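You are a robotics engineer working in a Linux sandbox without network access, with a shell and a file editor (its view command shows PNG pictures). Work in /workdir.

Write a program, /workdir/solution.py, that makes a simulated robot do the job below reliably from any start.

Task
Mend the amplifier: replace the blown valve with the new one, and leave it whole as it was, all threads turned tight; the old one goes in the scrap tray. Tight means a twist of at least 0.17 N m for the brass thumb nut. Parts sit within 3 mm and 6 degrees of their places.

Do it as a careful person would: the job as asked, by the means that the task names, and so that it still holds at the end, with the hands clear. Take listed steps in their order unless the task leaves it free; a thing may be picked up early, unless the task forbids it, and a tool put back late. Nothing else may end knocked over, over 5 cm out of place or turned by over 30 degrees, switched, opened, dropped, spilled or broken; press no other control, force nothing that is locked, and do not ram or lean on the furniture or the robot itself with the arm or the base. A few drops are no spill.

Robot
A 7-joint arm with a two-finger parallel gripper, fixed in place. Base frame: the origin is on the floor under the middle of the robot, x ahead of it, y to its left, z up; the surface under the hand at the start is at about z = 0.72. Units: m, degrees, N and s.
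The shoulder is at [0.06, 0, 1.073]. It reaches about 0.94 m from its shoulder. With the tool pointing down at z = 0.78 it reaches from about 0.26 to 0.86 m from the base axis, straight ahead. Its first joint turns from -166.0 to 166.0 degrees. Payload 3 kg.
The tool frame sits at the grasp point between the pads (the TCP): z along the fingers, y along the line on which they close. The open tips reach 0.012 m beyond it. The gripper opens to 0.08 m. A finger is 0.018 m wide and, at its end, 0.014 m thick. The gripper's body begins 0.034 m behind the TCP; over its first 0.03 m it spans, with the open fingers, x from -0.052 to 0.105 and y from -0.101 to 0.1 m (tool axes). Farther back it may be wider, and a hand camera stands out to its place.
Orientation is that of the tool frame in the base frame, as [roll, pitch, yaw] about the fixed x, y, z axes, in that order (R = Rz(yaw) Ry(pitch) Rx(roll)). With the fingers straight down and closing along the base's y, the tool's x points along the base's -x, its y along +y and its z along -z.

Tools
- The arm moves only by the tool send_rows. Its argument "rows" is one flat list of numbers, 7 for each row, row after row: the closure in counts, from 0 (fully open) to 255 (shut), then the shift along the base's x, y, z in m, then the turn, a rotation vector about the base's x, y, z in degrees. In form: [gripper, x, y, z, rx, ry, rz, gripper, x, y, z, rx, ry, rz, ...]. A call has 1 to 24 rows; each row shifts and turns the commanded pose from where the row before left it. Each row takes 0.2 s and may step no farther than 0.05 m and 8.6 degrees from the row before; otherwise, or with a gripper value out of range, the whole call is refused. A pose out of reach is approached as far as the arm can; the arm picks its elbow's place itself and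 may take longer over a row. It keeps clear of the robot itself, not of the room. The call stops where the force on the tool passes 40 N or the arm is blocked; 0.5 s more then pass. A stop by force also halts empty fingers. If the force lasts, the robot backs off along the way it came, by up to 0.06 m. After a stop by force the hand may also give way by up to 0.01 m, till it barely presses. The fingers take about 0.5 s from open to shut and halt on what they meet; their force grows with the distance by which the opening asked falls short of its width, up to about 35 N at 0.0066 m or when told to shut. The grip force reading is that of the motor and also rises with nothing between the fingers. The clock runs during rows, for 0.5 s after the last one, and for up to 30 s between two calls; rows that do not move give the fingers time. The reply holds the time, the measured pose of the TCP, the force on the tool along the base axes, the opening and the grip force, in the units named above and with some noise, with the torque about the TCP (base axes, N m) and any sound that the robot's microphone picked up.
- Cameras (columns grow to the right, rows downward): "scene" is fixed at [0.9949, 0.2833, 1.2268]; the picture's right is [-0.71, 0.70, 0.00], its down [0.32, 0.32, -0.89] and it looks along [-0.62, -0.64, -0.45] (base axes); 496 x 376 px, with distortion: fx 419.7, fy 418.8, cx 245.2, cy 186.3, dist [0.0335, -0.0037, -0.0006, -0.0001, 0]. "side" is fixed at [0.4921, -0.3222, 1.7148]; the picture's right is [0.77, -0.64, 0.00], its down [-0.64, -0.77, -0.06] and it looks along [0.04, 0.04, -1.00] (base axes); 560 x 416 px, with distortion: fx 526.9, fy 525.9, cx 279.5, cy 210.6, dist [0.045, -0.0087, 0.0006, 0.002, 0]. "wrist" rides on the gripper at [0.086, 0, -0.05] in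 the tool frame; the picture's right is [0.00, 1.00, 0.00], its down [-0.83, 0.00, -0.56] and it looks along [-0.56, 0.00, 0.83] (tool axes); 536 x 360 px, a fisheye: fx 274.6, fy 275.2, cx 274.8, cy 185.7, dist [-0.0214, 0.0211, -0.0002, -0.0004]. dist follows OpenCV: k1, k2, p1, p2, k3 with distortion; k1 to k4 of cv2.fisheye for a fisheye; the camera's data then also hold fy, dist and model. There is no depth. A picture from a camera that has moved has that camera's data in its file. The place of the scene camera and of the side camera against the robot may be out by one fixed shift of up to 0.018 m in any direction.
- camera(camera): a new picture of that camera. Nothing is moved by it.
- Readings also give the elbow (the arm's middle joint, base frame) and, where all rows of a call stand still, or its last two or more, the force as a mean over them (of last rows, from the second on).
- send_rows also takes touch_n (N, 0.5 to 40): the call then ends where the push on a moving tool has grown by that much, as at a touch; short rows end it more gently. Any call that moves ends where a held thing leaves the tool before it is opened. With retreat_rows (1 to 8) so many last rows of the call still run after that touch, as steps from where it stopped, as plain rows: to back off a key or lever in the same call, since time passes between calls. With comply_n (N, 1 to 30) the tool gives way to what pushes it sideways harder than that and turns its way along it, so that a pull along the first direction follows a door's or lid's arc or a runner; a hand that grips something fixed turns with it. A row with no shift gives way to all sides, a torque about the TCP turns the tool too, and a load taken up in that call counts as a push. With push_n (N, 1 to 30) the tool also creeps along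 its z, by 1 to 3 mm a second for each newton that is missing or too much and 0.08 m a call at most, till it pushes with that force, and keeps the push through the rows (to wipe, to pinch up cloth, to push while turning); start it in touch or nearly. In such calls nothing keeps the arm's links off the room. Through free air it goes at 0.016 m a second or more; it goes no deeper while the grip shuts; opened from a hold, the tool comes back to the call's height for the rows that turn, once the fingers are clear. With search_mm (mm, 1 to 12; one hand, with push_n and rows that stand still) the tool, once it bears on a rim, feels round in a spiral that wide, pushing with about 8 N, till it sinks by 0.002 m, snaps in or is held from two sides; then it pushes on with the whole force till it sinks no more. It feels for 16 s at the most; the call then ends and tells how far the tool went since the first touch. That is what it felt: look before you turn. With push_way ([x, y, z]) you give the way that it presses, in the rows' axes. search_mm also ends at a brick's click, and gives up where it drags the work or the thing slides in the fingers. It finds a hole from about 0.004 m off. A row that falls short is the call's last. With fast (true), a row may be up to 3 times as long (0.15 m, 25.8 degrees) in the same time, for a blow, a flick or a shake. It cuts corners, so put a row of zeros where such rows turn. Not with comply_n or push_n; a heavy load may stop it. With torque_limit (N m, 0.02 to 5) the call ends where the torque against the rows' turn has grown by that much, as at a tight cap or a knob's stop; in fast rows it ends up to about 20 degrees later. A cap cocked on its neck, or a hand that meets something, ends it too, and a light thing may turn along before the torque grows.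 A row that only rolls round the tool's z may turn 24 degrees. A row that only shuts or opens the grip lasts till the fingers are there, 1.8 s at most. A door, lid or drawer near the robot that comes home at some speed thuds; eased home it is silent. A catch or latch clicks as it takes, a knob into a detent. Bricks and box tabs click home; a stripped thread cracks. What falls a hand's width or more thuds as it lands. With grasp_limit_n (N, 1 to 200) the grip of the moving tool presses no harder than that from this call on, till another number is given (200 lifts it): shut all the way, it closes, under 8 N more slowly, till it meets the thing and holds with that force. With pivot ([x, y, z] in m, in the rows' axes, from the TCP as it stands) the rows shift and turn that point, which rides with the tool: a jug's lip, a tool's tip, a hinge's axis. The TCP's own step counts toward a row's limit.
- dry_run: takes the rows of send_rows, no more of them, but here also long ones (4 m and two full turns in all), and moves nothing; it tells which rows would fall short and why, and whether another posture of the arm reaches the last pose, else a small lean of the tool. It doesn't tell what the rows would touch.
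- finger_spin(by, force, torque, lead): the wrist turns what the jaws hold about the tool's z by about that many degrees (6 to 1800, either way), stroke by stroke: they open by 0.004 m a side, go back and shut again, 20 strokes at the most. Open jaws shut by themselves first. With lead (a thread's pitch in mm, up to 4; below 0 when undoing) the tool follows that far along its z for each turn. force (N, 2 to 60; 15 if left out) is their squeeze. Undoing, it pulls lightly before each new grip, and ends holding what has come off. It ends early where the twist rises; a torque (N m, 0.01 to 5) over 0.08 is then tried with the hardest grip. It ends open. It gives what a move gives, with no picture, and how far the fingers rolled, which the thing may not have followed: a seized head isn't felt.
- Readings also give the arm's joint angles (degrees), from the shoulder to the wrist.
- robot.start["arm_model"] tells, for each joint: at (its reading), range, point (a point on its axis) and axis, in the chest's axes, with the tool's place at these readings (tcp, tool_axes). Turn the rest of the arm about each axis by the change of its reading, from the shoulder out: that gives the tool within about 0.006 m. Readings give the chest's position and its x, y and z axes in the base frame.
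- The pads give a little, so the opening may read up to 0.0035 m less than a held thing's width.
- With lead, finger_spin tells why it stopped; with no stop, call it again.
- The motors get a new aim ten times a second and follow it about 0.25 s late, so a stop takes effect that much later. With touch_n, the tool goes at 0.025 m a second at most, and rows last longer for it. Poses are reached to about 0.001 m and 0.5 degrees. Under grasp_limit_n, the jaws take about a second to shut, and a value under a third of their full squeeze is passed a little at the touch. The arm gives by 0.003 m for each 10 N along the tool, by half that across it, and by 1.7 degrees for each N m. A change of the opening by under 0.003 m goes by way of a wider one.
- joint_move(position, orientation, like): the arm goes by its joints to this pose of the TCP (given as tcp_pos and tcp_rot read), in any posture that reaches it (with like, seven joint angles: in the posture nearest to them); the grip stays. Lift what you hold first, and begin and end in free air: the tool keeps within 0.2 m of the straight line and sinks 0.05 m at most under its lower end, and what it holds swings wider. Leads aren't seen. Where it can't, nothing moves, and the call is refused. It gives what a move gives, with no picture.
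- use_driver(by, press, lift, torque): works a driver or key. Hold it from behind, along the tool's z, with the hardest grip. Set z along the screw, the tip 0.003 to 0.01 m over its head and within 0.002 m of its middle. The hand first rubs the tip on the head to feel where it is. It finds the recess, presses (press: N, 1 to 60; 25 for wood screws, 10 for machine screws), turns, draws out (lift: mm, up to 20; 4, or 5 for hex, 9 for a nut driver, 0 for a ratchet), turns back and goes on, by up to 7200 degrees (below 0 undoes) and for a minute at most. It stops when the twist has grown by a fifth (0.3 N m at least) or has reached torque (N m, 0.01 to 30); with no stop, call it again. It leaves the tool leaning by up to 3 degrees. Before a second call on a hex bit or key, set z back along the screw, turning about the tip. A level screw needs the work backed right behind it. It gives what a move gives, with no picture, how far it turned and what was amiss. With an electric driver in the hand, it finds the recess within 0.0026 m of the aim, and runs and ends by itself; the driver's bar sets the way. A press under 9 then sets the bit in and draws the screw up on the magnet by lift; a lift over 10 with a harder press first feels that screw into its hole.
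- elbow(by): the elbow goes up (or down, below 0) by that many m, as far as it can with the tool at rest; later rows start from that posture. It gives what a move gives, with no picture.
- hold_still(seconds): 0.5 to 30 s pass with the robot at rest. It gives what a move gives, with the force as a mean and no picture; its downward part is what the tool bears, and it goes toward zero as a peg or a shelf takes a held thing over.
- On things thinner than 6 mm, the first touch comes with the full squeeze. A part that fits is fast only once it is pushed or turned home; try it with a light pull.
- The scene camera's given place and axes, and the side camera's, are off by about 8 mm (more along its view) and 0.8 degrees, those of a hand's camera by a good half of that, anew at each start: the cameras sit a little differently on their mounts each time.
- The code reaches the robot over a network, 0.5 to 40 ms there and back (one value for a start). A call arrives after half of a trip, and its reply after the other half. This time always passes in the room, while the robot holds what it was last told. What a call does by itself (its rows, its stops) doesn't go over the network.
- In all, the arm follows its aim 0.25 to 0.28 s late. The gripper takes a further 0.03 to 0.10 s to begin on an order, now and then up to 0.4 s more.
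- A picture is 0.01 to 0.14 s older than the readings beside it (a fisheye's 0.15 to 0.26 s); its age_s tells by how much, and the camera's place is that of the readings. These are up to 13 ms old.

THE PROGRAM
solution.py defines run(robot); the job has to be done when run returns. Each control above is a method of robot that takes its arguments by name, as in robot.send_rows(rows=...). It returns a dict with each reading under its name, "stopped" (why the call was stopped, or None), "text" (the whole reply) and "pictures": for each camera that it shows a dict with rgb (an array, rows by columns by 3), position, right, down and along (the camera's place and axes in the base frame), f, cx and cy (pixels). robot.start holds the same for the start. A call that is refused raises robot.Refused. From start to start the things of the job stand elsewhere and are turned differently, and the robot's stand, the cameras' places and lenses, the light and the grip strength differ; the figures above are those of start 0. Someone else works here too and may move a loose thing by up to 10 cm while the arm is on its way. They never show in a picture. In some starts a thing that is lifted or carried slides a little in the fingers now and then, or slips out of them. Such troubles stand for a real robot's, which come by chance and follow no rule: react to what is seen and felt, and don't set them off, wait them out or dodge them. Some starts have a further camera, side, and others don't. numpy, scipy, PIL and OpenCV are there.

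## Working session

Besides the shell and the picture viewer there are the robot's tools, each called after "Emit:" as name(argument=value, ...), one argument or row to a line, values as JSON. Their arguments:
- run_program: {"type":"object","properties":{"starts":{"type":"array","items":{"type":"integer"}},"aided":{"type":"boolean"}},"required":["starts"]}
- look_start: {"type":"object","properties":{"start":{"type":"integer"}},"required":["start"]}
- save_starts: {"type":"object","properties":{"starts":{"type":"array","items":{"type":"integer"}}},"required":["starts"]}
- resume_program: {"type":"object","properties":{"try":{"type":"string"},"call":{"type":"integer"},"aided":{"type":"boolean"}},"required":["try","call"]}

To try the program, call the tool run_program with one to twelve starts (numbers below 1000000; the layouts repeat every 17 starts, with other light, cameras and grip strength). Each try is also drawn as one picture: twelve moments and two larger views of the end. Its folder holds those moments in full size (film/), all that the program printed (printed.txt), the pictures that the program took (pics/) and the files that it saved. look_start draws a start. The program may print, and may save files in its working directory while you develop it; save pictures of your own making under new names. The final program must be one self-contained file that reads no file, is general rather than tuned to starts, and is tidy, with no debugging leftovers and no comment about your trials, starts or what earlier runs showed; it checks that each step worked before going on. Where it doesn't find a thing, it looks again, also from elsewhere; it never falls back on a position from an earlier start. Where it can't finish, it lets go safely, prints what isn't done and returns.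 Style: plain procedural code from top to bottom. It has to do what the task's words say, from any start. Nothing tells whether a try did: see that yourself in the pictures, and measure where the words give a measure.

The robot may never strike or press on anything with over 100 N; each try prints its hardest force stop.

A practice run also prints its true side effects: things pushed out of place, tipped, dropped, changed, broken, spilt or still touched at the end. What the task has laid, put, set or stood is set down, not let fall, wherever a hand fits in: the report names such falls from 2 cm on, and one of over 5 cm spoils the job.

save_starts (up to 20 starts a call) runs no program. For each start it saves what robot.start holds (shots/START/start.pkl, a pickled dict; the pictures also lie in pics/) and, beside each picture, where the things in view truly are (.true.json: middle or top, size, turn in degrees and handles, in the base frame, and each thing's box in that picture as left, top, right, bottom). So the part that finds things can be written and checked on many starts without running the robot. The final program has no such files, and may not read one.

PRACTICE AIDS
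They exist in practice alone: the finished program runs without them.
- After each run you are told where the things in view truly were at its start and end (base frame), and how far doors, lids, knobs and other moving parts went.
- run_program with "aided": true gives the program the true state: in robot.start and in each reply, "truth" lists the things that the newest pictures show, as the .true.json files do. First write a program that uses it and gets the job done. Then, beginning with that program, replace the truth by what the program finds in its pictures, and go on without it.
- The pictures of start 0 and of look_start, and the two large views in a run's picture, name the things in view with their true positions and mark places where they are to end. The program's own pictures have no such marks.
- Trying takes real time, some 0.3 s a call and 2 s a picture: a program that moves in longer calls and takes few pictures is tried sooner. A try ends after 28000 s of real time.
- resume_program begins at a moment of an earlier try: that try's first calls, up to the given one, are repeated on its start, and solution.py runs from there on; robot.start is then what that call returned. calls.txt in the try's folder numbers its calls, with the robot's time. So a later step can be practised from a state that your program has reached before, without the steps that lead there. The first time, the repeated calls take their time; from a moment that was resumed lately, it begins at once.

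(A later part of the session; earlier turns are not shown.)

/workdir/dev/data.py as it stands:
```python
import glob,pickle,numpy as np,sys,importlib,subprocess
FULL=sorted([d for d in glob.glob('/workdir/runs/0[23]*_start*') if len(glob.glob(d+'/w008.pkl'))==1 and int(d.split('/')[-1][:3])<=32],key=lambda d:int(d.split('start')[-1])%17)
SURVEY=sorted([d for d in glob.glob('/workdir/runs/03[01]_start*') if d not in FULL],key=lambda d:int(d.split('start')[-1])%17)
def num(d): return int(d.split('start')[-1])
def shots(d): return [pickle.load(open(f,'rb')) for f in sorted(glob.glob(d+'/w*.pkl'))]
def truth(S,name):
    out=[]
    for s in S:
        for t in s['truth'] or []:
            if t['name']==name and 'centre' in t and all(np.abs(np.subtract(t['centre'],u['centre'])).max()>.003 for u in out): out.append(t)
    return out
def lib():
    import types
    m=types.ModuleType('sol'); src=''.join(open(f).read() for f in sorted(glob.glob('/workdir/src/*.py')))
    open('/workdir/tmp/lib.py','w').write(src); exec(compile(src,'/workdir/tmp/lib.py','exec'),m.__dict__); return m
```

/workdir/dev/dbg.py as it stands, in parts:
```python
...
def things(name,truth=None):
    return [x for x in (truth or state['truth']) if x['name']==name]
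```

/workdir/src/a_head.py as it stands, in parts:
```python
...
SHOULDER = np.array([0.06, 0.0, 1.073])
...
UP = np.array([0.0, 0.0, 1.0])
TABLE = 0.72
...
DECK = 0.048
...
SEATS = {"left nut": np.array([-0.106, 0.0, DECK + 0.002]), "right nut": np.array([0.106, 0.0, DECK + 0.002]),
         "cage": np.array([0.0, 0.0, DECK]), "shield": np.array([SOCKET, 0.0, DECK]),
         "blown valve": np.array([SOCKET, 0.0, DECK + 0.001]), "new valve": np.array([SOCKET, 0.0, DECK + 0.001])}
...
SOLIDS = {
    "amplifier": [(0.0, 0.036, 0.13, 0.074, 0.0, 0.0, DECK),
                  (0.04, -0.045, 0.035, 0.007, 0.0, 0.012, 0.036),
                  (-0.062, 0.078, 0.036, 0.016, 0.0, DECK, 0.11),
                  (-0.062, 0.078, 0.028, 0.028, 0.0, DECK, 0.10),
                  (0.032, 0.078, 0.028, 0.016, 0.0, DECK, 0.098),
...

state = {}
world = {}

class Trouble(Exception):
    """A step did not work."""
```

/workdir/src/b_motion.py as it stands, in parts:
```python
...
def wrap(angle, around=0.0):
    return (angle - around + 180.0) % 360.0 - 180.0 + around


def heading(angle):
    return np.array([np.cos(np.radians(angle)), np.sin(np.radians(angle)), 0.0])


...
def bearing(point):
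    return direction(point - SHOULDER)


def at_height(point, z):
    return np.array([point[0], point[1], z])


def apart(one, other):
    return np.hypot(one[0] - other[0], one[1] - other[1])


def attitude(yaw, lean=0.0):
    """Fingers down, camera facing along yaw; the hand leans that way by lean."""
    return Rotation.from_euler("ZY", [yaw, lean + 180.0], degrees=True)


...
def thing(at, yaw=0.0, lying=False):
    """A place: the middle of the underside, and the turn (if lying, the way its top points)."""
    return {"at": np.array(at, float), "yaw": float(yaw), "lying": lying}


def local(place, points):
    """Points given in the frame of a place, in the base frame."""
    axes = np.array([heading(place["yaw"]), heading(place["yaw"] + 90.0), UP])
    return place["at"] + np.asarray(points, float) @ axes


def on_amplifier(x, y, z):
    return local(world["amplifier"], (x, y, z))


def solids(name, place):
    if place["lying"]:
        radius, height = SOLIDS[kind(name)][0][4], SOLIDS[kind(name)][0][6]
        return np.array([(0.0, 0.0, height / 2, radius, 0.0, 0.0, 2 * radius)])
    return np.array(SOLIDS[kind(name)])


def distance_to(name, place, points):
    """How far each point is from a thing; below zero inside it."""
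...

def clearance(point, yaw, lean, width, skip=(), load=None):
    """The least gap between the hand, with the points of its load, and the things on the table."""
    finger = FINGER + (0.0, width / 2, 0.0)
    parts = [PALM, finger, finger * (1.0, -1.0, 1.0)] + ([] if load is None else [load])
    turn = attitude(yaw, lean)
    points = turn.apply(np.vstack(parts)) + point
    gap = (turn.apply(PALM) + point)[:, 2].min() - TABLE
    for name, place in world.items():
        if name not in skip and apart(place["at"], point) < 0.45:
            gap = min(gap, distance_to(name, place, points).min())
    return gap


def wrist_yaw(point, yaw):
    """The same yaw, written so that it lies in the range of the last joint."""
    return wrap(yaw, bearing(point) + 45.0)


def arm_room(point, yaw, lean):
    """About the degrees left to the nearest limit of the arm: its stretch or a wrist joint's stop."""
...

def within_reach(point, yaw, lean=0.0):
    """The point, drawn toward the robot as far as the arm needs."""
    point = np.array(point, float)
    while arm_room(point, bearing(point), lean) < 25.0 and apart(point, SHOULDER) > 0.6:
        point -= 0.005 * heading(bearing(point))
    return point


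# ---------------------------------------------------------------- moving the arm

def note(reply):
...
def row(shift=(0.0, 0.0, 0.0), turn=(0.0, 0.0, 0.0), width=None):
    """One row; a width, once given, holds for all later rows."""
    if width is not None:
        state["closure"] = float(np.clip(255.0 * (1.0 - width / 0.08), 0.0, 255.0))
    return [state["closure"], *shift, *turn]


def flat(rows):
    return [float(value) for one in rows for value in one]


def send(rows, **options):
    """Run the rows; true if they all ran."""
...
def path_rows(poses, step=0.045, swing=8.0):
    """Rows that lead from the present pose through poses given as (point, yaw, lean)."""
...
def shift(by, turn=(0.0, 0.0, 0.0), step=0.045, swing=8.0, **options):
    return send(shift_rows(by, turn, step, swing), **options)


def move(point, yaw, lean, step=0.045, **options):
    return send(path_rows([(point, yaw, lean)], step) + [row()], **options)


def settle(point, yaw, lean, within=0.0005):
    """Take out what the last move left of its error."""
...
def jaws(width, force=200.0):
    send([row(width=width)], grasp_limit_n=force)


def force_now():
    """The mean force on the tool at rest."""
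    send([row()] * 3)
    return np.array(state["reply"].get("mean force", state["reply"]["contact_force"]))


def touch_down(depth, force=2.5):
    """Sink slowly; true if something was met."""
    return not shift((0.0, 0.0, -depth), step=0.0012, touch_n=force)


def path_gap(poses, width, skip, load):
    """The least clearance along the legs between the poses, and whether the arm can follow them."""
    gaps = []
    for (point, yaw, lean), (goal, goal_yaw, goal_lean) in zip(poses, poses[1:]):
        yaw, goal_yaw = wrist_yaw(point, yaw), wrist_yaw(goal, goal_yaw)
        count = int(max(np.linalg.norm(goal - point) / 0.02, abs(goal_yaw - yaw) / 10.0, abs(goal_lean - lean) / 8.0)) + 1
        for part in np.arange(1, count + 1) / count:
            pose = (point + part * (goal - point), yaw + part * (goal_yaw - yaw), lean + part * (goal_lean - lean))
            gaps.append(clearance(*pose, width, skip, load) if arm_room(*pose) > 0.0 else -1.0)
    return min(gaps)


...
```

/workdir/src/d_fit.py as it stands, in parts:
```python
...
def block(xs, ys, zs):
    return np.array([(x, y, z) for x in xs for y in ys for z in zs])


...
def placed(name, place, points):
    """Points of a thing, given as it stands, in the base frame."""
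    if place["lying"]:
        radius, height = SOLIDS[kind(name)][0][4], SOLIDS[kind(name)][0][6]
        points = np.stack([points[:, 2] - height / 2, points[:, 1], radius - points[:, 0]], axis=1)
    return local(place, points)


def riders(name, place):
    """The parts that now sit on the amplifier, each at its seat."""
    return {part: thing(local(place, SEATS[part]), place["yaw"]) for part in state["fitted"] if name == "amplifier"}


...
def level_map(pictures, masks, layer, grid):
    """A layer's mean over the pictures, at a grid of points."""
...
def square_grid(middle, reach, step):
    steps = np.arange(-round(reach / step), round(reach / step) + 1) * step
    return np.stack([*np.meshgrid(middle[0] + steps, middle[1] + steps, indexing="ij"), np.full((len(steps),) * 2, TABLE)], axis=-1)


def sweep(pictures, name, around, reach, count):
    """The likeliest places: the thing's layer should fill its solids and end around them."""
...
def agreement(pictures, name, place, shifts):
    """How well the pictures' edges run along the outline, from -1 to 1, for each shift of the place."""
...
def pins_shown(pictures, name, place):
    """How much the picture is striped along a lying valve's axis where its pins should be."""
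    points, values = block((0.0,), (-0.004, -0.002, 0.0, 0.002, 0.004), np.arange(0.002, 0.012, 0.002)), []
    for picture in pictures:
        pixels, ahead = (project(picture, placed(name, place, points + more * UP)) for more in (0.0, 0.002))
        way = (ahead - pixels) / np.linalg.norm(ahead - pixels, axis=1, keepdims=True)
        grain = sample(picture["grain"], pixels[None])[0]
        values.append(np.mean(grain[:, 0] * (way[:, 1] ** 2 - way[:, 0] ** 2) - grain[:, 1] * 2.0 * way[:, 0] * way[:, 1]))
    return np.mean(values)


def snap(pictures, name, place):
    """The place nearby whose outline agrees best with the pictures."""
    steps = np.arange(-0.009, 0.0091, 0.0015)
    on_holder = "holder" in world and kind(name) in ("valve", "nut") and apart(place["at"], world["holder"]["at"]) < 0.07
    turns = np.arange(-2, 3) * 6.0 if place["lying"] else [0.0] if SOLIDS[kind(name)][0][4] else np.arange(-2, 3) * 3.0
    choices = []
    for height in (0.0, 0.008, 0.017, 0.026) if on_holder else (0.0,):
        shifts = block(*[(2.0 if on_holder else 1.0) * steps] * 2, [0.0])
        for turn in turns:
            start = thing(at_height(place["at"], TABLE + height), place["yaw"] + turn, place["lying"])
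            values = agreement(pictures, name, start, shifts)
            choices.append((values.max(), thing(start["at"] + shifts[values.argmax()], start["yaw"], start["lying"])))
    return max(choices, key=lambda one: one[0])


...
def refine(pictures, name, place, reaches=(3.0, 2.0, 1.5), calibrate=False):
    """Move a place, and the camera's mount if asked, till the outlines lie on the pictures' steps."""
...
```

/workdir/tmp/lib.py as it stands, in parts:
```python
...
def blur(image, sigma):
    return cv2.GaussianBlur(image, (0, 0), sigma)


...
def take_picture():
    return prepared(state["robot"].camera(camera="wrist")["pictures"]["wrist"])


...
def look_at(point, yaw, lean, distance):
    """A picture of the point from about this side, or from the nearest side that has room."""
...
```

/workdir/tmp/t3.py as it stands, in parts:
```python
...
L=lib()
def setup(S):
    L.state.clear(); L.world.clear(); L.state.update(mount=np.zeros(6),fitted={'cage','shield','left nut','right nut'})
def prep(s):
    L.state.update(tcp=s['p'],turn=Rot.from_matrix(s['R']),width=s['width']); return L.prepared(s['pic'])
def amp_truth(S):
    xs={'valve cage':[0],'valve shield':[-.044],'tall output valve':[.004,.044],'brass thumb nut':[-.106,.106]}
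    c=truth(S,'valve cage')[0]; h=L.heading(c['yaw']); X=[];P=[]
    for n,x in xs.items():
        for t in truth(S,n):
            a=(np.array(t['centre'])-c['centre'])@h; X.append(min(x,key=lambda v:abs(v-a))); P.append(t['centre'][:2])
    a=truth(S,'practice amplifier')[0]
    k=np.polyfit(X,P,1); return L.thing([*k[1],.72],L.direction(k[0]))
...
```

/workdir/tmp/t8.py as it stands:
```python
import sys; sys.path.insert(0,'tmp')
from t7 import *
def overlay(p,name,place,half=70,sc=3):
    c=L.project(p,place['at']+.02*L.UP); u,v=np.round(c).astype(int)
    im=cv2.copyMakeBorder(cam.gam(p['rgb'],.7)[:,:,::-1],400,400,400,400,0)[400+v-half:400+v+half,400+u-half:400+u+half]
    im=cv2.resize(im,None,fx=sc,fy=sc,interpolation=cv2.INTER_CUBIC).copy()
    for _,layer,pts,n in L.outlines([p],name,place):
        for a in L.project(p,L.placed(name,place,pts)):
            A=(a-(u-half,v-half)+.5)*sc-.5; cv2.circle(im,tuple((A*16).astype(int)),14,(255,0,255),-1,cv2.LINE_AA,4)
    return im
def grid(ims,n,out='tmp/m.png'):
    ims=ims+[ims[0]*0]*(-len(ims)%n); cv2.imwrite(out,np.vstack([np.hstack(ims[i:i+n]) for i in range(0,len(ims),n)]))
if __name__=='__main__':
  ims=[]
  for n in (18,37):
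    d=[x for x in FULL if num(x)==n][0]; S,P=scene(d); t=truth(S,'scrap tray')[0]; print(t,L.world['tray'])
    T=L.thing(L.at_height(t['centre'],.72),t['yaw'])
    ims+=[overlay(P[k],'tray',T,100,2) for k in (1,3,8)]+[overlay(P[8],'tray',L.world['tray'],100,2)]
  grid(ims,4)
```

View /workdir/tmp/m.png

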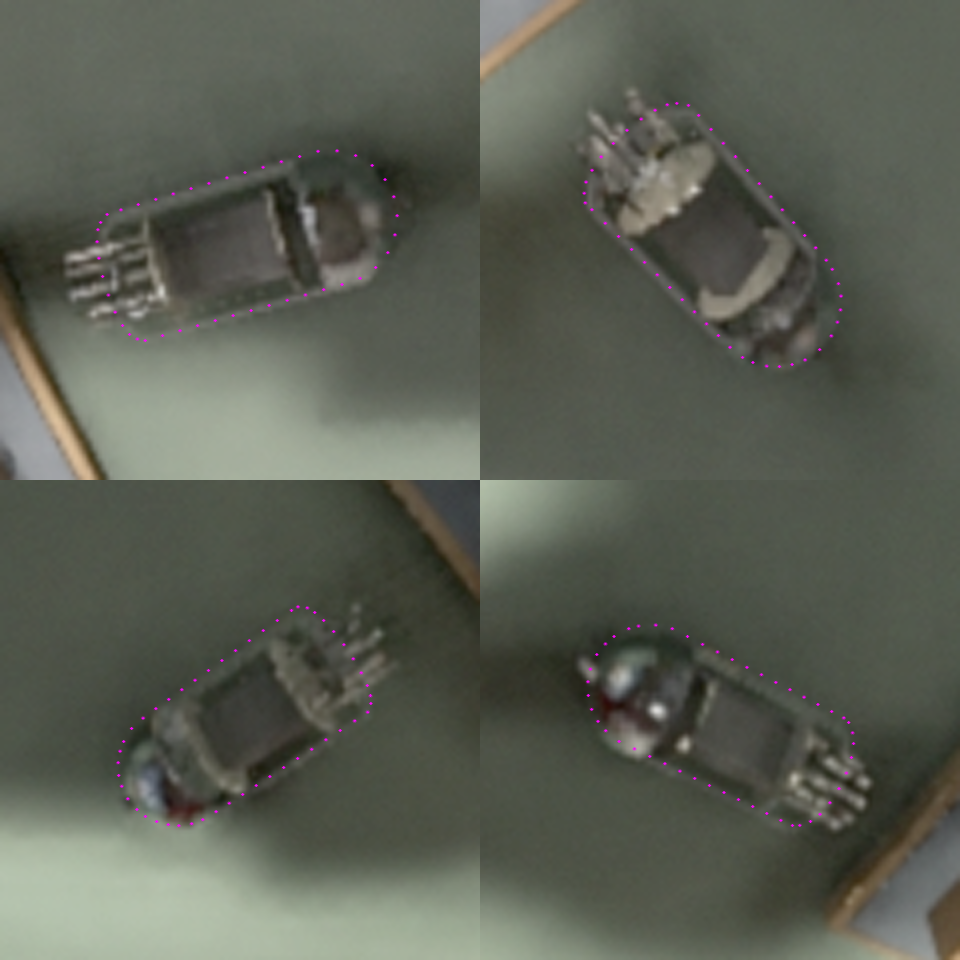

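```bash
cd /workdir; python3 - <<'E'
p='src/d_fit.py'; s=open(p).read()
s=s.replace('''        shifts = block(*[(2.0 if on_holder else 1.0) * steps] * 2, [0.0])
''','''        shifts = steps[:, None] * heading(place["yaw"] + 90.0) if place["lying"] else block(*[(1 + on_holder) * steps] * 2, [0.0])
''')
s=s.replace("np.arange(0.002, 0.012, 0.002))","np.arange(0.0, 0.013, 0.002))")
open(p,'w').write(s)

p='src/a_head.py'; s=open(p).read()
s=s.replace('''state = {}
''','''# For each kind of part: the height of the grip, the width there, the opening beforehand, the squeeze, the lift that frees it.
GRIPS = {"nut": (0.017, 0.0235, 0.04, 200.0, 0.035), "cage": (0.072, 0.052, 0.08, 200.0, 0.095),
         "shield": (0.049, 0.0297, 0.05, 200.0, 0.07), "valve": (0.044, 0.0212, 0.044, 15.0, 0.04)}
RIM = 0.016
THREAD = 0.0065

state = {}
''')
open(p,'w').write(s)

p='src/b_motion.py'; s=open(p).read()
s=s.replace('''def clearance(point, yaw, lean, width, skip=(), load=None):
    """The least gap between the hand, with the points of its load, and the things on the table."""''','''def clearance(point, yaw, lean, width, skip=(), load=None, above=0.0):
    """The least gap between the things on the table and what is above a height of the hand and its load."""''')
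s=s.replace('''    points = turn.apply(np.vstack(parts)) + point
    gap =''','''    points = turn.apply(np.vstack(parts)) + point
    points = points[points[:, 2] > above]
    gap =''')
a=s.index('def within_reach'); b=s.index('# ---------------------------------------------------------------- moving the arm')
s=s[:a]+s[b:]
a=s.index('def path_gap')
s=s[:a]+'''def path_gap(poses, width, load):
    """The least clearance along the legs between the poses, and whether the arm can follow them."""
    gaps = []
    for (point, yaw, lean), (goal, goal_yaw, goal_lean) in zip(poses, poses[1:]):
        yaw, goal_yaw = wrist_yaw(point, yaw), wrist_yaw(goal, goal_yaw)
        count = int(max(np.linalg.norm(goal - point) / 0.02, abs(goal_yaw - yaw) / 10.0, abs(goal_lean - lean) / 8.0)) + 1
        for part in np.arange(1, count + 1) / count:
            pose = (point + part * (goal - point), yaw + part * (goal_yaw - yaw), lean + part * (goal_lean - lean))
            gaps.append(clearance(*pose, width, (), load) if arm_room(*pose) > 0.0 else -1.0)
    return min(gaps)


def travel(point, yaw, lean=0.0):
    """Go to a pose by the lowest clear way that passes over the loose things."""
    width, load = max(state["width"], 0.08 * (1.0 - state["closure"] / 255.0)), state.get("load")
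    start, goal = (state["tcp"], state["yaw"], state["lean"]), (point, yaw, lean)
    need = min(0.02, clearance(*start, width, (), load) - 0.002, clearance(*goal, width, (), load) - 0.002)
    lowest = min(start[0][2], point[2])
    safe = TABLE + 0.09 + (0.0 if load is None else max(0.0, -attitude(yaw, lean).apply(load)[:, 2].min() - 0.015))
    near = apart(start[0], point) < 0.03 and abs(wrap(yaw - start[1])) < 20.0
    ways = [[goal]] if near or lowest > safe else []
    for height in max(lowest, safe) + np.arange(0.0, 0.25, 0.02):
        over_start, over_goal = (at_height(p, max(p[2], height)) for p in (start[0], point))
        ways.append([(over_start, *start[1:]), (over_goal, yaw, lean), goal])
        inner_start, inner_goal = (p - max(0.0, apart(p, SHOULDER) - 0.62) * heading(bearing(p)) for p in (over_start, over_goal))
        ways.append([(over_start, *start[1:]), (inner_start, start[1], 0.0), (inner_goal, yaw, 0.0), (over_goal, yaw, lean), goal])
    for way in ways:
        if path_gap([start] + way, width, load) < need:
            continue
        if "would fall short" in state["robot"].dry_run(rows=flat(path_rows(way, 0.3, 40.0))):
            continue
        if not send(path_rows(way, 0.045 if load is None else 0.03) + [row()] * 3):
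            raise Trouble("the hand was stopped on its way")
        return
    raise Trouble("there is no clear way for the hand")
'''
open(p,'w').write(s)
E
cat > src/e_find.py <<'E'


# ---------------------------------------------------------------- finding things

def candidates(pictures, name, around, reach, count):
    """Where the pictures may show a thing, each place with a score, the best first."""
    found = []
    for fill, place in sweep(pictures, name, around, reach, count):
        value, place = snap(pictures, name, place)
        found.append((value + 0.4 * fill, place))
    return sorted(found, key=lambda one: -one[0])


def fit_of(pictures, name, place):
    return agreement(pictures, name, place, np.zeros((1, 3)))[0]


def overview(angle):
    """Pictures of the table from high up, around a bearing."""
    pictures = []
    for turn in sorted((-24.0, 0.0, 24.0), reverse=bool(bearing(state["tcp"]) > angle)):
        travel(at_height(SHOULDER + 0.48 * heading(angle + turn), 1.05), angle + turn, 8.0)
        pictures.append(take_picture())
    return pictures


def set_amplifier(place):
    world["amplifier"] = place
    world.update(riders("amplifier", place))


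def amplifier_views(count):
    views = [((0.0, 0.02), 90.0, 0.3), ((-0.08, 0.01), 20.0, 0.21), ((0.08, 0.01), 160.0, 0.21)]
    return [look_at(on_amplifier(*aim, DECK), world["amplifier"]["yaw"] + turn, 10.0, distance) for aim, turn, distance in views[:count]]


def find_amplifier():
    """Find the amplifier, and learn from its outline how the camera sits on the hand."""
    picture, grid = take_picture(), square_grid(SHOULDER + (0.5, 0.0, 0.0), 0.6, 0.01) + 0.03 * UP
    red = ndimage.binary_opening(level_map([picture], [picture["open"]], "red", grid) > 0.5, iterations=2)
    red &= np.linalg.norm((grid - SHOULDER)[..., :2], axis=-1) < 0.85
    for angle in ([bearing(np.median(grid[red], axis=0))] if red.any() else []) + [0.0, -45.0, 45.0]:
        state["mount"] = np.zeros(6)
        pictures = overview(angle)
        found = candidates(pictures, "amplifier", SHOULDER + 0.6 * heading(angle), 0.35, 6)
        if not found or found[0][0] < 0.5:
            continue
        set_amplifier(found[0][1])
        pictures += amplifier_views(3)
        set_amplifier(refine(pictures, "amplifier", world["amplifier"], (12.0, 8.0, 5.0, 3.0, 2.0, 1.5), calibrate=True))
        if min(fit_of([one], "amplifier", world["amplifier"]) for one in pictures[3:]) > 0.5:
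            return pictures
    raise Trouble("the amplifier was not found")


def check_amplifier():
    """Measure the amplifier's place anew: it shifts a little under the work."""
    pictures = amplifier_views(1)
    place = refine(pictures, "amplifier", world["amplifier"], (8.0, 5.0, 3.0, 2.0, 1.5))
    if fit_of(pictures, "amplifier", place) > 0.55:
        set_amplifier(place)
        return pictures
    return find_amplifier()[3:]


def inspect(name, around):
    """Look for a thing near a point, from two sides; true if it was found."""
    large = kind(name) in ("cage", "tray", "holder")
    for _ in range(3):
        aim = at_height(around, TABLE + 0.025)
        pictures = [look_at(aim, bearing(aim) + turn, 0.0, 0.26 if large else 0.18) for turn in (-35.0, 35.0)]
        found = candidates(pictures, name, around, 0.13, 3)
        if not found or found[0][0] < 0.45:
            return False
        place = found[0][1]
        if apart(place["at"], around) > 0.035:
            around = place["at"]
            continue
        if place["lying"]:
            ends = [place, thing(place["at"], place["yaw"] + 180.0, True)]
            world[name] = max(ends, key=lambda one: pins_shown(pictures, name, one))
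        else:
            world[name] = refine(pictures, name, place)
        return True
    return False


def find(name):
    """Find a loose thing where it was last known, or else anywhere on the table."""
    state["unsure"].add(name)
    found = name in world and inspect(name, world[name]["at"])
    for turn in (0.0, -40.0, 40.0):
        if found:
            break
        world.pop(name, None)
        pictures = overview(bearing(world["amplifier"]["at"]) + turn)
        spots = [place["at"] for _, place in candidates(pictures, name, world["amplifier"]["at"], 0.5, 3)]
        spots += [world["holder"]["at"]] if kind(name) == "valve" and "holder" in world else []
        found = any(inspect(name, spot) for spot in spots if apart(spot, SHOULDER) < 0.95)
    if not found:
        raise Trouble(f"the {name} was not found")
    state["unsure"].remove(name)


def confirm(name):
    """A last look: has the thing stayed where it was?"""
    pictures = [take_picture()]
    there, nearby = fit_of(pictures, name, world[name]), snap(pictures, name, world[name])[0]
    if there < max(0.15, 0.5 * nearby):
        state["unsure"].add(name)
        raise Trouble(f"the {name} is not where it was")


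def map_table(pictures):
    """Note how far each point of the table is from anything that is not bare table."""
    grid = square_grid(SHOULDER + (0.45, 0.0, 0.0), 0.65, 0.01)
    bare = np.max([blur(level_map([picture], [picture["open"]], "table", grid), 0.7) for picture in pictures], axis=0) > 0.4
    state["table"] = grid, 0.01 * ndimage.distance_transform_edt(ndimage.binary_closing(bare))


def survey(_):
    pictures = find_amplifier()
    map_table(pictures)
    for name in ("tray", "holder", "new valve"):
        found = candidates(pictures, name, world["amplifier"]["at"], 0.5, 3)
        if found and found[0][0] > (0.65 if name == "holder" else 0.0):
            world[name] = found[0][1]
    find("new valve")
    find("tray")
E
cat > src/f_handle.py <<'E'


# ---------------------------------------------------------------- picking up and setting down

def surface(name, place):
    """Points on a thing, in the base frame."""
    points = []
    for x, y, half_x, half_y, radius, bottom, top in solids(name, place):
        spans = (x - half_x - 0.8 * radius, x + half_x + 0.8 * radius), (y - half_y - 0.8 * radius, y + half_y + 0.8 * radius), (bottom, top)
        points.append(block(*[np.linspace(low, high, int((high - low) / 0.022) + 2) for low, high in spans]))
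    return local(place, np.vstack(points))


def grip_point(name, place):
    if place["lying"]:
        return place["at"] + 0.012 * heading(place["yaw"]) + (SOLIDS[kind(name)][0][4] + 0.0055) * UP
    return place["at"] + GRIPS[kind(name)][0] * UP


def roomiest(name, point, yaws, lean):
    """Of the yaws, the first ones preferred, the one that leaves hand and arm most room; None if there is none."""
    best, best_yaw = -np.inf, None
    for rank, yaw in enumerate(yaws):
        arm = min(arm_room(point + rise * UP, yaw, lean) for rise in (0.0, GRIPS[kind(name)][4], 0.09))
        gap = clearance(point, yaw, lean, GRIPS[kind(name)][2], (name,)) if arm > 3.0 else 0.0
        value = 1000.0 * min(gap, 0.015) + 0.3 * min(arm, 20.0) - 0.1 * rank
        if gap > 0.003 and value > best:
            best, best_yaw = value, yaw
    return best_yaw


def grip_yaw(name, place, lean=0.0):
    turns = sorted(range(-165, 181, 15), key=abs) if SOLIDS[kind(name)][0][4] and not place["lying"] else (0, 180)
    yaw = roomiest(name, grip_point(name, place), [place["yaw"] + turn for turn in turns], lean)
    if yaw is None:
        raise Trouble(f"there is no room for the hand at the {name}")
    return yaw


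def free_places(name, yaws, lying=False):
    """Places on the bare table, the nearest first, that keep well away from the other things."""
    grid, room = state["table"]
    spots = grid[::2, ::2].reshape(-1, 3)
    out = np.linalg.norm((spots - SHOULDER)[:, :2], axis=1)
    cost = np.linalg.norm(spots - world["amplifier"]["at"], axis=1) + 3.0 * np.maximum(np.abs(out - 0.52) - 0.06, 0.0)
    for other in ("new valve", "tray"):
        if other in world and other != name:
            cost += 3.0 * np.maximum(0.24 - np.linalg.norm(spots - world[other]["at"], axis=1), 0.0)
    usable = np.flatnonzero((out > 0.36) & (out < 0.7) & (room[::2, ::2].ravel() > 0.03))
    for margin in (0.06, 0.035):
        for spot in spots[usable[np.argsort(cost[usable])]]:
            for yaw in yaws:
                place = thing(spot, yaw, lying)
                points = surface(name, place)
                cells = np.clip(np.round((points - grid[0, 0])[:, :2] / 0.01).astype(int), 0, len(grid) - 1)
                if room[cells[:, 0], cells[:, 1]].min() > margin / 2 and all(
                        distance_to(other, world[other], points).min() > margin for other in world if other != name):
                    yield place


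def is_held(name):
    return abs(state["width"] - GRIPS[kind(name)][1]) < 0.004


def grasp(name, point, yaw, lean):
    """Come down round a thing after a last look, and shut the jaws on it."""
    _, _, opening, squeeze, _ = GRIPS[kind(name)]
    row(width=opening)
    travel(point + 0.045 * UP, yaw, lean)
    confirm("amplifier" if name in state["fitted"] else name)
    settle(point + 0.045 * UP, yaw, lean)
    state["unsure"].add(name)
    if not move(point, yaw, lean, 0.003, touch_n=4.0):
        raise Trouble(f"the fingers met something beside the {name}")
    settle(point, yaw, lean)
    jaws(0.0, squeeze)
    if not is_held(name):
        raise Trouble(f"the fingers did not close on the {name}")
    state["unsure"].remove(name)


def lift(name, place):
    """Draw the gripped thing straight up; from here on it is the hand's load."""
    to_tool = state["turn"].inv()
    foot = to_tool.apply(place["at"] - state["tcp"]) * (1.0, 0.0, 1.0)
    state.update(held=name, foot=foot, load=to_tool.apply(surface(name, place) - place["at"]) + foot,
                 twist=180.0 * round((state["yaw"] - place["yaw"]) / 180.0), lying=place["lying"])
    state["fitted"].discard(name)
    del world[name]
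    raised = shift(0.02 * UP, step=0.003) and shift((GRIPS[kind(name)][4] - 0.02) * UP, step=0.01)
    if not (raised and is_held(name)):
        raise Trouble(f"the {name} did not come up with the hand")


def release(name, place):
    """Open the jaws on a thing that now rests at a place, and rise clear of it."""
    if not is_held(name):
        raise Trouble(f"the {name} has left the fingers")
    del state["held"], state["load"]
    world[name] = place
    jaws(GRIPS[kind(name)][2], GRIPS[kind(name)][3])
    if not shift(0.045 * UP, step=0.012):
        raise Trouble(f"the hand did not come free of the {name}")


def set_down(name, place, yaw, lean):
    goal = place["at"] - attitude(yaw, lean).apply(state["foot"])
    travel(goal + 0.03 * UP, yaw, lean)
    settle(goal + 0.03 * UP, yaw, lean)
    if not touch_down(0.04) or state["tcp"][2] - goal[2] > 0.02:
        raise Trouble(f"the {name} did not come to rest")
    release(name, thing(at_height(state["tcp"] + state["turn"].apply(state["foot"]), place["at"][2]), place["yaw"], place["lying"]))


def park(name, lean=None):
    """Set the held thing down on a free part of the table."""
    lean = round(state["lean"]) if lean is None else lean
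    for place in free_places(name, [state["yaw"] - state["twist"] + turn for turn in (0, -45, 45, 90)], state["lying"]):
        yaw = place["yaw"] + state["twist"]
        if roomiest(name, place["at"] - attitude(yaw, lean).apply(state["foot"]), [yaw], lean) is not None:
            return set_down(name, place, yaw, lean)
    raise Trouble(f"there is no free place for the {name}")


def stand_up(name):
    """Grip a lying thing aslant and tip it upright; where the hand has no room for that, lay it elsewhere."""
    place = world[name]
    point = grip_point(name, place)
    if roomiest(name, point, [place["yaw"]], 48.0) is not None and arm_room(point + 0.09 * UP, place["yaw"], 48.0) > 12.0:
        grasp(name, point, place["yaw"], 48.0)
        foot = state["turn"].inv().apply(placed(name, place, np.zeros((1, 3)))[0] - state["tcp"]) * (1.0, 0.0, 1.0)
        lift(name, place)
        state.update(foot=foot, lying=False)
        park(name, -42.0)
    else:
        grasp(name, point, grip_yaw(name, place), 0.0)
        lift(name, place)
        across = bearing(place["at"]) + 90.0
        for spot in free_places(name, [across, across + 20.0, across + 180.0], True):
            yaw, point = spot["yaw"] + state["twist"], grip_point(name, spot)
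            if None not in (roomiest(name, point, [yaw], 0.0), roomiest(name, point, [spot["yaw"]], 48.0)) and arm_room(
                    point + 0.09 * UP, spot["yaw"], 48.0) > 20.0:
                set_down(name, spot, yaw, 0.0)
                break
        else:
            raise Trouble(f"there is no free place for the {name}")
    find(name)


def fetch(name, lean=0.0):
    """Pick a thing up from the table, upright."""
    if name in state["unsure"]:
        find(name)
    for _ in range(3):
        if world[name]["lying"]:
            stand_up(name)
    place = world[name]
    if place["lying"]:
        raise Trouble(f"the {name} does not stand")
    grasp(name, grip_point(name, place), grip_yaw(name, place, lean), lean)
    lift(name, place)


# ---------------------------------------------------------------- seating parts

def seat_of(name):
    return thing(on_amplifier(*SEATS[name]), world["amplifier"]["yaw"])


def hops():
    """Offsets in the tool's x and y at which to try a seat; the jaws have centred the part in y."""
    grid = [(0.0014 * (i + 0.5 * j), 0.0012 * j) for i in range(-4, 5) for j in range(-2, 3)]
    return sorted((hop for hop in grid if np.hypot(hop[0], 1.5 * hop[1]) < 0.0045), key=lambda hop: np.hypot(hop[0], 1.5 * hop[1]))


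def seat(name, yaw, lean):
    """Lower the held part onto its seat, feeling round for it where it catches on the rim."""
    place, rest = seat_of(name), THREAD if kind(name) == "nut" else 0.0
    goal = place["at"] - attitude(yaw, lean).apply(state["foot"])
    over = goal + GRIPS[kind(name)][4] * UP
    travel(over, yaw, lean)
    confirm("amplifier")
    settle(over, yaw, lean)
    move(goal + (RIM + 0.004) * UP, yaw, lean, 0.002, touch_n=3.0)
    hover = max(state["tcp"][2], goal[2] + RIM + 0.003)
    if hover > goal[2] + RIM + 0.012:
        raise Trouble(f"the {name} caught on its way down")
    force, sunk = (16.0, 0.004) if kind(name) == "valve" else (2.5, (RIM + rest) / 2)
    for along, across in hops() if kind(name) in ("valve", "shield") else [(0.0, 0.0)] * 2:
        shift((hover - state["tcp"][2]) * UP, step=0.005)
        settle(at_height(goal + along * heading(yaw) + across * heading(yaw + 90.0), hover), yaw, lean, 0.0003)
        touch_down(hover - goal[2] + 0.01, force)
        if state["tcp"][2] - goal[2] > sunk and kind(name) in ("cage", "nut"):
            send([row()] * 3, push_n=5.5, search_mm=5, push_way=[0, 0, -1])
        if not is_held(name):
            break
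        if -0.004 < state["tcp"][2] - goal[2] < sunk:
            release(name, place)
            state["fitted"].add(name)
            return
        hover = max(hover, state["tcp"][2] + 0.002)
    raise Trouble(f"the {name} did not go onto its seat")


def top_height(name):
    """Feel with the shut fingers how far a fitted part's top is above where it should be."""
    place = seat_of(name)
    yaw = grip_yaw(name, place)
    top = place["at"] + (SOLIDS[kind(name)][0][6] + 0.0123) * UP + 0.005 * heading(yaw + 90.0)
    row(width=0.0)
    travel(top + 0.035 * UP, yaw)
    move(top + 0.02 * UP, yaw, 0.0, 0.005)
    touch_down(0.03)
    height = state["tcp"][2] - top[2]
    shift(0.03 * UP)
    return height
E
cat > src/g_steps.py <<'E'


# ---------------------------------------------------------------- turning the nuts

def nut_room(name):
    """The grip point of a nut, a lean that clears the cage, and the yaws, in order, that the hand may take."""
    point, choices = grip_point(name, seat_of(name)), []
    yaws = bearing(point) + np.arange(-115.0, 206.0, 5.0)
    for lean in (-25.0, -30.0, 35.0, 45.0, 55.0):
        clear = [min(arm_room(point + rise * UP, yaw, lean) for rise in (0.0, 0.05)) > 5.0
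                 and clearance(point, yaw, lean, 0.04, (name,), above=point[2] + 0.002) > 0.003 for yaw in yaws]
        labels, count = ndimage.label(clear)
        choices += [(lean, yaws[labels == label]) for label in range(1, count + 1)]
    if not choices or max(len(span) for _, span in choices) < 4:
        raise Trouble(f"there is no room for the hand at the {name}")
    lean, span = max(choices, key=lambda one: min(len(one[1]), 7))
    gaps = [min(clearance(point + push * heading(yaw), yaw, lean, 0.035, (name,), above=point[2] + 0.002) for push in (-0.009, 0.009))
            for yaw in span]
    return point, lean, span, span[int(np.argmax(np.minimum(gaps, 0.008) - 1e-5 * np.abs(span - span.mean())))]


def roll_nut(point, yaw, lean, sense):
    """Roll a nut by about a turn between the loose pads, stroking it with each in turn; sense 1 undoes it."""
    along, across = 0.009 * sense * heading(yaw), 0.0036 * heading(yaw + 90.0)
    settle(point, yaw, lean, 0.0008)
    strokes = [row(width=0.027), row(along - across)]
    strokes += [row(-2 * along), row(2 * across), row(2 * along), row(-2 * across)] * 5
    if not send(strokes + [row(across - along)]):
        raise Trouble("the hand was stopped at the nut")


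def regrip_nut(name, point, yaw, lean):
    """Turn the open jaws round a nut to a yaw and shut them; gives the grip point as the jaws have centred it."""
    jaws(0.034)
    move(point, yaw, lean)
    settle(point, yaw, lean)
    jaws(0.0)
    if not is_held(name):
        raise Trouble(f"the fingers did not close on the {name}")
    return centred(point)


def centred(point):
    """The point, moved along the jaws' line to where the gripped thing has drawn the hand."""
    across = heading(state["yaw"] + 90.0)
    return point + across * ((state["tcp"] - point) @ across)


def twist_nut(degrees):
    """Turn the gripped nut clockwise in small steps; true once it holds well over the twist asked for."""
    twists = []
    for _ in range(int(degrees / 5.0)):
        if not shift((0.0, 0.0, 0.0), (0.0, 0.0, -5.0)):
            raise Trouble("the hand was stopped at the nut")
        twists.append(state["reply"]["torque"][2])
        if len(twists) > 2 and min(twists[-3:]) > 0.2 and np.mean(twists[-3:]) > 0.29:
            return True
    return False


# ---------------------------------------------------------------- the steps of the job

def take_off_nut(name):
    if name not in state["fitted"]:
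        return find(name)
    check_amplifier()
    point, lean, span, yaw = nut_room(name)
    first = max(span[0], yaw - 25.0)
    grasp(name, point, first, lean)
    point = centred(point)
    shift((0.0, 0.0, 0.0), (0.0, 0.0, min(30.0, span[-1] - first)))
    jaws(0.034)
    move(point, yaw, lean)
    for turns in range(12):
        roll_nut(point + min(0.001 * (turns + 0.5), THREAD) * UP, yaw, lean, 1.0)
        if turns < 6:
            continue
        regrip_nut(name, point + THREAD * UP, yaw, lean)
        before = force_now()[2]
        shift(0.003 * UP, step=0.001)
        if force_now()[2] - before > -3.0:
            lift(name, thing(state["tcp"] - GRIPS["nut"][0] * UP, yaw))
            return park(name, lean)
        shift(-0.003 * UP)
        jaws(0.034)
    raise Trouble(f"the {name} does not come off")


def take_out(name):
    """Lift a part off the amplifier."""
    check_amplifier()
    place = seat_of(name)
    grasp(name, grip_point(name, place), grip_yaw(name, place), 0.0)
    lift(name, place)


def take_off(name):
    if name not in state["fitted"]:
        return find(name)
    take_out(name)
    park(name, 0.0)


def scrap(name):
    if "tray" in state["unsure"]:
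        find("tray")
    if name in state["fitted"]:
        take_out(name)
    else:
        fetch(name)
    for attempt in range(3):
        tray = world["tray"]
        spots = [thing(local(tray, (x, y, 0.004)), bearing(tray["at"])) for x in np.arange(-0.03, 0.031, 0.015) for y in (-0.015, 0.0, 0.015)]
        spot = max(spots, key=lambda one: min(arm_room(one["at"] + 0.13 * UP, one["yaw"], 0.0), 30.0) - 100.0 * apart(one["at"], tray["at"]))
        yaw = grip_yaw(name, spot)
        travel(spot["at"] + 0.11 * UP, yaw)
        try:
            confirm("tray")
        except Trouble:
            find("tray")
            continue
        return set_down(name, spot, yaw, 0.0)
    raise Trouble("the tray does not stay in its place")


def put_on(name):
    if name in state["fitted"]:
        take_off(name)
    check_amplifier()
    fetch(name)
    place = seat_of(name)
    seat(name, place["yaw"] + state["twist"] if name == "cage" else grip_yaw(name, place), 0.0)
    if abs(top_height(name)) > 0.003:
        raise Trouble(f"the {name} does not sit right")


def put_on_nut(name):
    check_amplifier()
    point, lean, span, yaw = nut_room(name)
    if name not in state["fitted"]:
        fetch(name, lean)
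        seat(name, yaw, lean)
    grasp(name, point + THREAD * UP, yaw, lean)
    point = centred(point)
    jaws(0.034)
    for turns in range(14):
        roll_nut(point + max(THREAD - 0.001 * (turns + 0.5), 0.0) * UP, yaw, lean, -1.0)
        if turns < 6:
            continue
        last = min(span[-1], max(yaw + 20.0, span[0] + 40.0))
        regrip_nut(name, point, last, lean)
        tight = twist_nut(min(40.0, last - span[0]))
        jaws(0.034)
        move(point, yaw, lean)
        if tight:
            jaws(0.04)
            shift(0.045 * UP, step=0.012)
            return
    raise Trouble(f"the {name} does not come tight")


def let_go():
    """Leave the hand empty and clear after a step went wrong."""
    name = state.get("held")
    if name and is_held(name):
        shift(max(0.0, TABLE + DECK + sum(GRIPS[kind(name)][::4]) - state["tcp"][2]) * UP, step=0.005)
    if name and is_held(name):
        try:
            return park(name)
        except Trouble:
            if is_held(name):
                touch_down(0.3)
    if name:
        world[name] = thing(at_height(state["tcp"], TABLE))
        state["unsure"].add(name)
    state.pop("held", None)
    state.pop("load", None)
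    jaws(min(0.08, max(state["width"] + 0.015, 0.035)))
    shift(max(0.0, TABLE + 0.18 - state["tcp"][2]) * UP, step=0.01)


def run(robot):
    state.clear()
    world.clear()
    state.update(robot=robot, closure=0.0, mount=np.zeros(6), unsure=set(),
                 fitted={"left nut", "right nut", "cage", "shield", "blown valve"})
    note(robot.start)
    steps = [(survey, "parts", "find"), (take_off_nut, "left nut", "take off"), (take_off_nut, "right nut", "take off"),
             (take_off, "cage", "take off"), (take_off, "shield", "take off"), (scrap, "blown valve", "scrap"),
             (put_on, "new valve", "put in"), (put_on, "shield", "put on"), (put_on, "cage", "put on"),
             (put_on_nut, "left nut", "do up"), (put_on_nut, "right nut", "do up")]
    for number, (step, name, _) in enumerate(steps):
        for _ in range(5):
            try:
                step(name)
                break
            except (Trouble, robot.Refused) as trouble:
                print(f"Trouble: {trouble}.")
                let_go()
        else:
            print("Not done: " + ", ".join(f"{verb} the {part}" for _, part, verb in steps[number:]) + ".")
            return
    travel(at_height(SHOULDER + 0.48 * heading(bearing(state["tcp"])), 1.05), bearing(state["tcp"]))
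    print("The amplifier is mended.")
E
cat > tmp/t14.py <<'E'
import sys; sys.path.insert(0,'tmp')
from t8 import *
maps=[]
for d in FULL:
    S=shots(d); setup(S); L.state['fitted'].add('blown valve'); prep(S[1]); P=[prep(s) for s in S]; t0=time.time(); T=amp_truth(S)
    mid=L.SHOULDER+.6*L.heading(L.bearing(S[1]['p']))
    c=L.candidates(P[:3],'amplifier',mid,.35,6); line='%d amp %.2f %.2f'%(num(d),c[0][0],c[1][0])
    L.set_amplifier(c[0][1]); L.set_amplifier(L.refine(P[:6],'amplifier',c[0][1],(12,8,5,3,2,1.5),True)); L.map_table(P[:6])
    for n in ('tray','holder','new valve'):
        c=L.candidates(P[:6],n,T['at'],.5,3); line+=' %s %.2f'%(n[0],c[0][0]); L.world[n]=c[0][1]
    t=truth(S,'new valve')[0]; c=L.candidates(P[6:8],'new valve',np.array(t['centre']),.13,3)
    line+=' close '+' '.join('%.2f%s/%.0f'%(v,'L'*p['lying'],1000*L.apart(p['at'],t['centre'])) for v,p in c); L.world['new valve']=c[0][1]
    if c[0][1]['lying']: line+=' pins %s'%[(round(L.pins_shown(P[6:8],'new valve',L.thing(c[0][1]['at'],c[0][1]['yaw']+f,True)),2),round(c[0][1]['yaw']+f-t['yaw'])%360) for f in (0,180)]
    ay=L.world['amplifier']['yaw']
    for n in ('left nut','right nut'):
        p,lean,span,yaw=L.nut_room(n); line+=' | %d [%d..%d] %d'%(lean,L.wrap(span[0]-ay,90),L.wrap(span[-1]-ay,90),L.wrap(yaw-ay,90))
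    print(line,'%.0fs'%(time.time()-t0))
    pickle.dump((dict(L.world),L.state['table'],L.state['mount']),open('tmp/world%d.pkl'%num(d),'wb'))
E
python3 tmp/t14.py
```

```text
34 amp 0.66 0.58 t 1.17 h 0.92 n 0.82 close 0.74/0 0.43L/14 | -25 [1..51] 6 | -25 [125..185] 180 3s
18 amp 0.79 0.62 t 1.23 h 1.05 n 0.69 close 0.82/0 0.47L/16 0.36L/16 | -25 [0..15] 5 | -25 [127..187] 182 3s
19 amp 0.81 0.56 t 1.21 h 1.04 n 0.78 close 0.69/1 0.46L/16 | -25 [12..52] 52 | -25 [124..184] 179 3s
37 amp 0.82 0.55 t 1.24 h 1.07 n 0.90 close 0.72/1 0.49L/15 0.24L/79 | -25 [1..51] 6 | -25 [124..184] 179 3s
21 amp 0.85 0.61 t 1.21 h 0.90 n 0.50 close 0.57/0 0.34L/34 0.20L/19 | -25 [13..53] 13 | -25 [126..186] 181 3sTraceback (most recent call last):
  File "/workdir/tmp/t14.py", line 16, in <module>
    p,lean,span,yaw=L.nut_room(n); line+=' | %d [%d..%d] %d'%(lean,L.wrap(span[0]-ay,90),L.wrap(span[-1]-ay,90),L.wrap(yaw-ay,90))
                    ~~~~~~~~~~^^^
  File "/workdir/tmp/lib.py", line 984, in nut_room
    raise Trouble(f"there is no room for the hand at the {name}")
sol.Trouble: there is no room for the hand at the left nut
```

```bash
cd /workdir; wc -l src/*.py; sed -i 's/^    for n in (.left nut.,.right nut.):$/    for n in ():/' tmp/t14.py; python3 tmp/t14.py | cut -c1-150; cat > tmp/t15.py <<'E'
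import sys; sys.path.insert(0,'tmp')
from t3 import *
def load(n):
    w,t,m=pickle.load(open('tmp/world%d.pkl'%n,'rb')); L.world.clear(); L.world.update(w); L.state.update(table=t,mount=m,fitted={'cage','shield','left nut','right nut','blown valve'},unsure=set())
if __name__=='__main__':
 for n in map(int,sys.argv[1:]):
  load(n); ay=L.world['amplifier']['yaw']
  for name in ('left nut',):
    p=L.grip_point(name,L.seat_of(name)); print(n,name,p.round(3),'ay',round(ay),'bearing',round(L.bearing(p)))
    for lean in (-20,-25,-30,35,45,55):
        psi=np.arange(-20,91,10); yaws=ay+psi+(180 if lean>0 else 0)
        print(lean,'gap',[round(1000*L.clearance(p,y,lean,.04,(name,),above=p[2]+.002)) for y in yaws],'arm',[round(L.arm_room(p,y,lean)) for y in yaws])
E
python3 tmp/t15.py 18 39
```

```text
   58 src/a_head.py
  251 src/b_motion.py
  106 src/c_camera.py
  209 src/d_fit.py
  129 src/e_find.py
  216 src/f_handle.py
  204 src/g_steps.py
 1173 total
34 amp 0.66 0.58 t 1.17 h 0.92 n 0.82 close 0.74/0 0.43L/14 3s
18 amp 0.79 0.62 t 1.23 h 1.05 n 0.69 close 0.82/0 0.47L/16 0.36L/16 2s
19 amp 0.81 0.56 t 1.21 h 1.04 n 0.78 close 0.69/1 0.46L/16 3s
37 amp 0.82 0.55 t 1.24 h 1.07 n 0.90 close 0.72/1 0.49L/15 0.24L/79 3s
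21 amp 0.85 0.61 t 1.21 h 0.90 n 0.50 close 0.57/0 0.34L/34 0.20L/19 3s
39 amp 0.68 0.50 t 1.23 h 1.04 n 0.71 close 0.81/2 0.55L/13 0.36L/25 2s
23 amp 0.86 0.55 t 1.18 h 0.99 n 0.76 close 0.80/2 0.54L/14 0.23/60 3s
41 amp 0.56 0.47 t 1.18 h 1.03 n 0.85 close 0.67L/3 0.36/20 pins [(np.float64(0.23), 266), (np.float64(-0.29), 86)] 2s
42 amp 0.84 0.51 t 1.17 h 1.00 n 0.75 close 0.75/2 0.48L/13 2s
43 amp 0.85 0.51 t 1.18 h 1.05 n 0.87 close 0.85/0 0.41L/15 0.37L/16 3s
44 amp 0.69 0.50 t 1.20 h 1.03 n 0.77 close 0.76/1 0.43L/14 3s
28 amp 0.81 0.58 t 1.25 h 1.05 n 0.87 close 0.82/2 0.51L/13 0.25L/86 2s
46 amp 0.90 0.61 t 1.26 h 1.00 n 0.84 close 0.84/0 0.48L/15 2s
47 amp 0.67 0.53 t 1.19 h 0.98 n 0.63 close 0.70/0 0.34L/15 0.33L/27 3s
48 amp 0.84 0.59 t 1.17 h 0.89 n 0.79 close 0.73/2 0.44L/14 0.35L/116 3s
32 amp 0.82 0.55 t 1.20 h 1.02 n 0.86 close 0.59L/0 0.38/13 0.33L/13 pins [(np.float64(-0.18), 271), (np.float64(0.1), 91)] 3s
33 amp 0.78 0.48 t 1.13 h 1.00 n 0.75 close 0.89/2 0.45L/14 0.27L/137 2s
18 left nut [0.387 0.355 0.787] ay 2 bearing 47
-20 gap [-6, -2, 4, 3, 1, 0, 0, 2, -3, -12, -19, -22] arm [29, 24, 19, 15, 12, 9, 8, 8, 9, 11, 15, 19]
-25 gap [-7, -2, 7, 8, 6, 5, 4, 5, 0, -8, -15, -25] arm [27, 20, 14, 9, 4, 1, 0, 0, 1, 4, 8, 13]
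-30 gap [-6, -2, 11, 14, 11, 9, 9, 9, 3, -5, -12, -23] arm [25, 16, 9, 2, -3, -7, -9, -9, -7, -4, 1, 8]
35 gap [-5, -1, 10, 9, 9, 9, 9, 9, 6, -2, -10, -20] arm [23, 13, 3, -5, -11, -15, -17, -17, -15, -11, -6, -16]
45 gap [-4, 6, 16, 18, 18, 14, 10, 7, 5, 4, -3, -13] arm [20, 6, -7, -18, -26, -31, -33, -33, -31, -26, -19, -16]
55 gap [-3, 12, 17, 18, 18, 15, 11, 7, 5, 4, 0, -6] arm [18, -2, -19, -32, -41, -46, -49, -49, -47, -41, -33, -20]
39 left nut [ 0.152 -0.388  0.787] ay 245 bearing -77
-20 gap [-6, -2, 4, 3, 1, 0, 0, 2, -3, -12, -19, -22] arm [18, 12, 7, 3, 1, -1, -2, -1, 1, 5, 9, 14]
-25 gap [-7, -2, 7, 8, 6, 5, 4, 5, 0, -8, -15, -25] arm [14, 7, 1, -4, -8, -10, -11, -10, -7, -3, 3, 9]
-30 gap [-6, -2, 11, 14, 11, 9, 9, 9, 3, -5, -12, -23] arm [11, 3, -5, -12, -16, -19, -20, -19, -15, -10, -3, 5]
35 gap [-5, -1, 10, 9, 9, 9, 9, 9, 6, -2, -10, -20] arm [9, -2, -12, -19, -25, -28, -29, -28, -24, -17, -13, -9]
45 gap [-4, 6, 16, 18, 18, 14, 10, 7, 5, 4, -3, -13] arm [4, -11, -24, -34, -42, -46, -47, -45, -40, -31, -20, -9]
55 gap [-3, 12, 17, 18, 18, 15, 11, 7, 5, 4, 0, -6] arm [1, -19, -36, -49, -57, -62, -63, -61, -55, -46, -32, -13]
```

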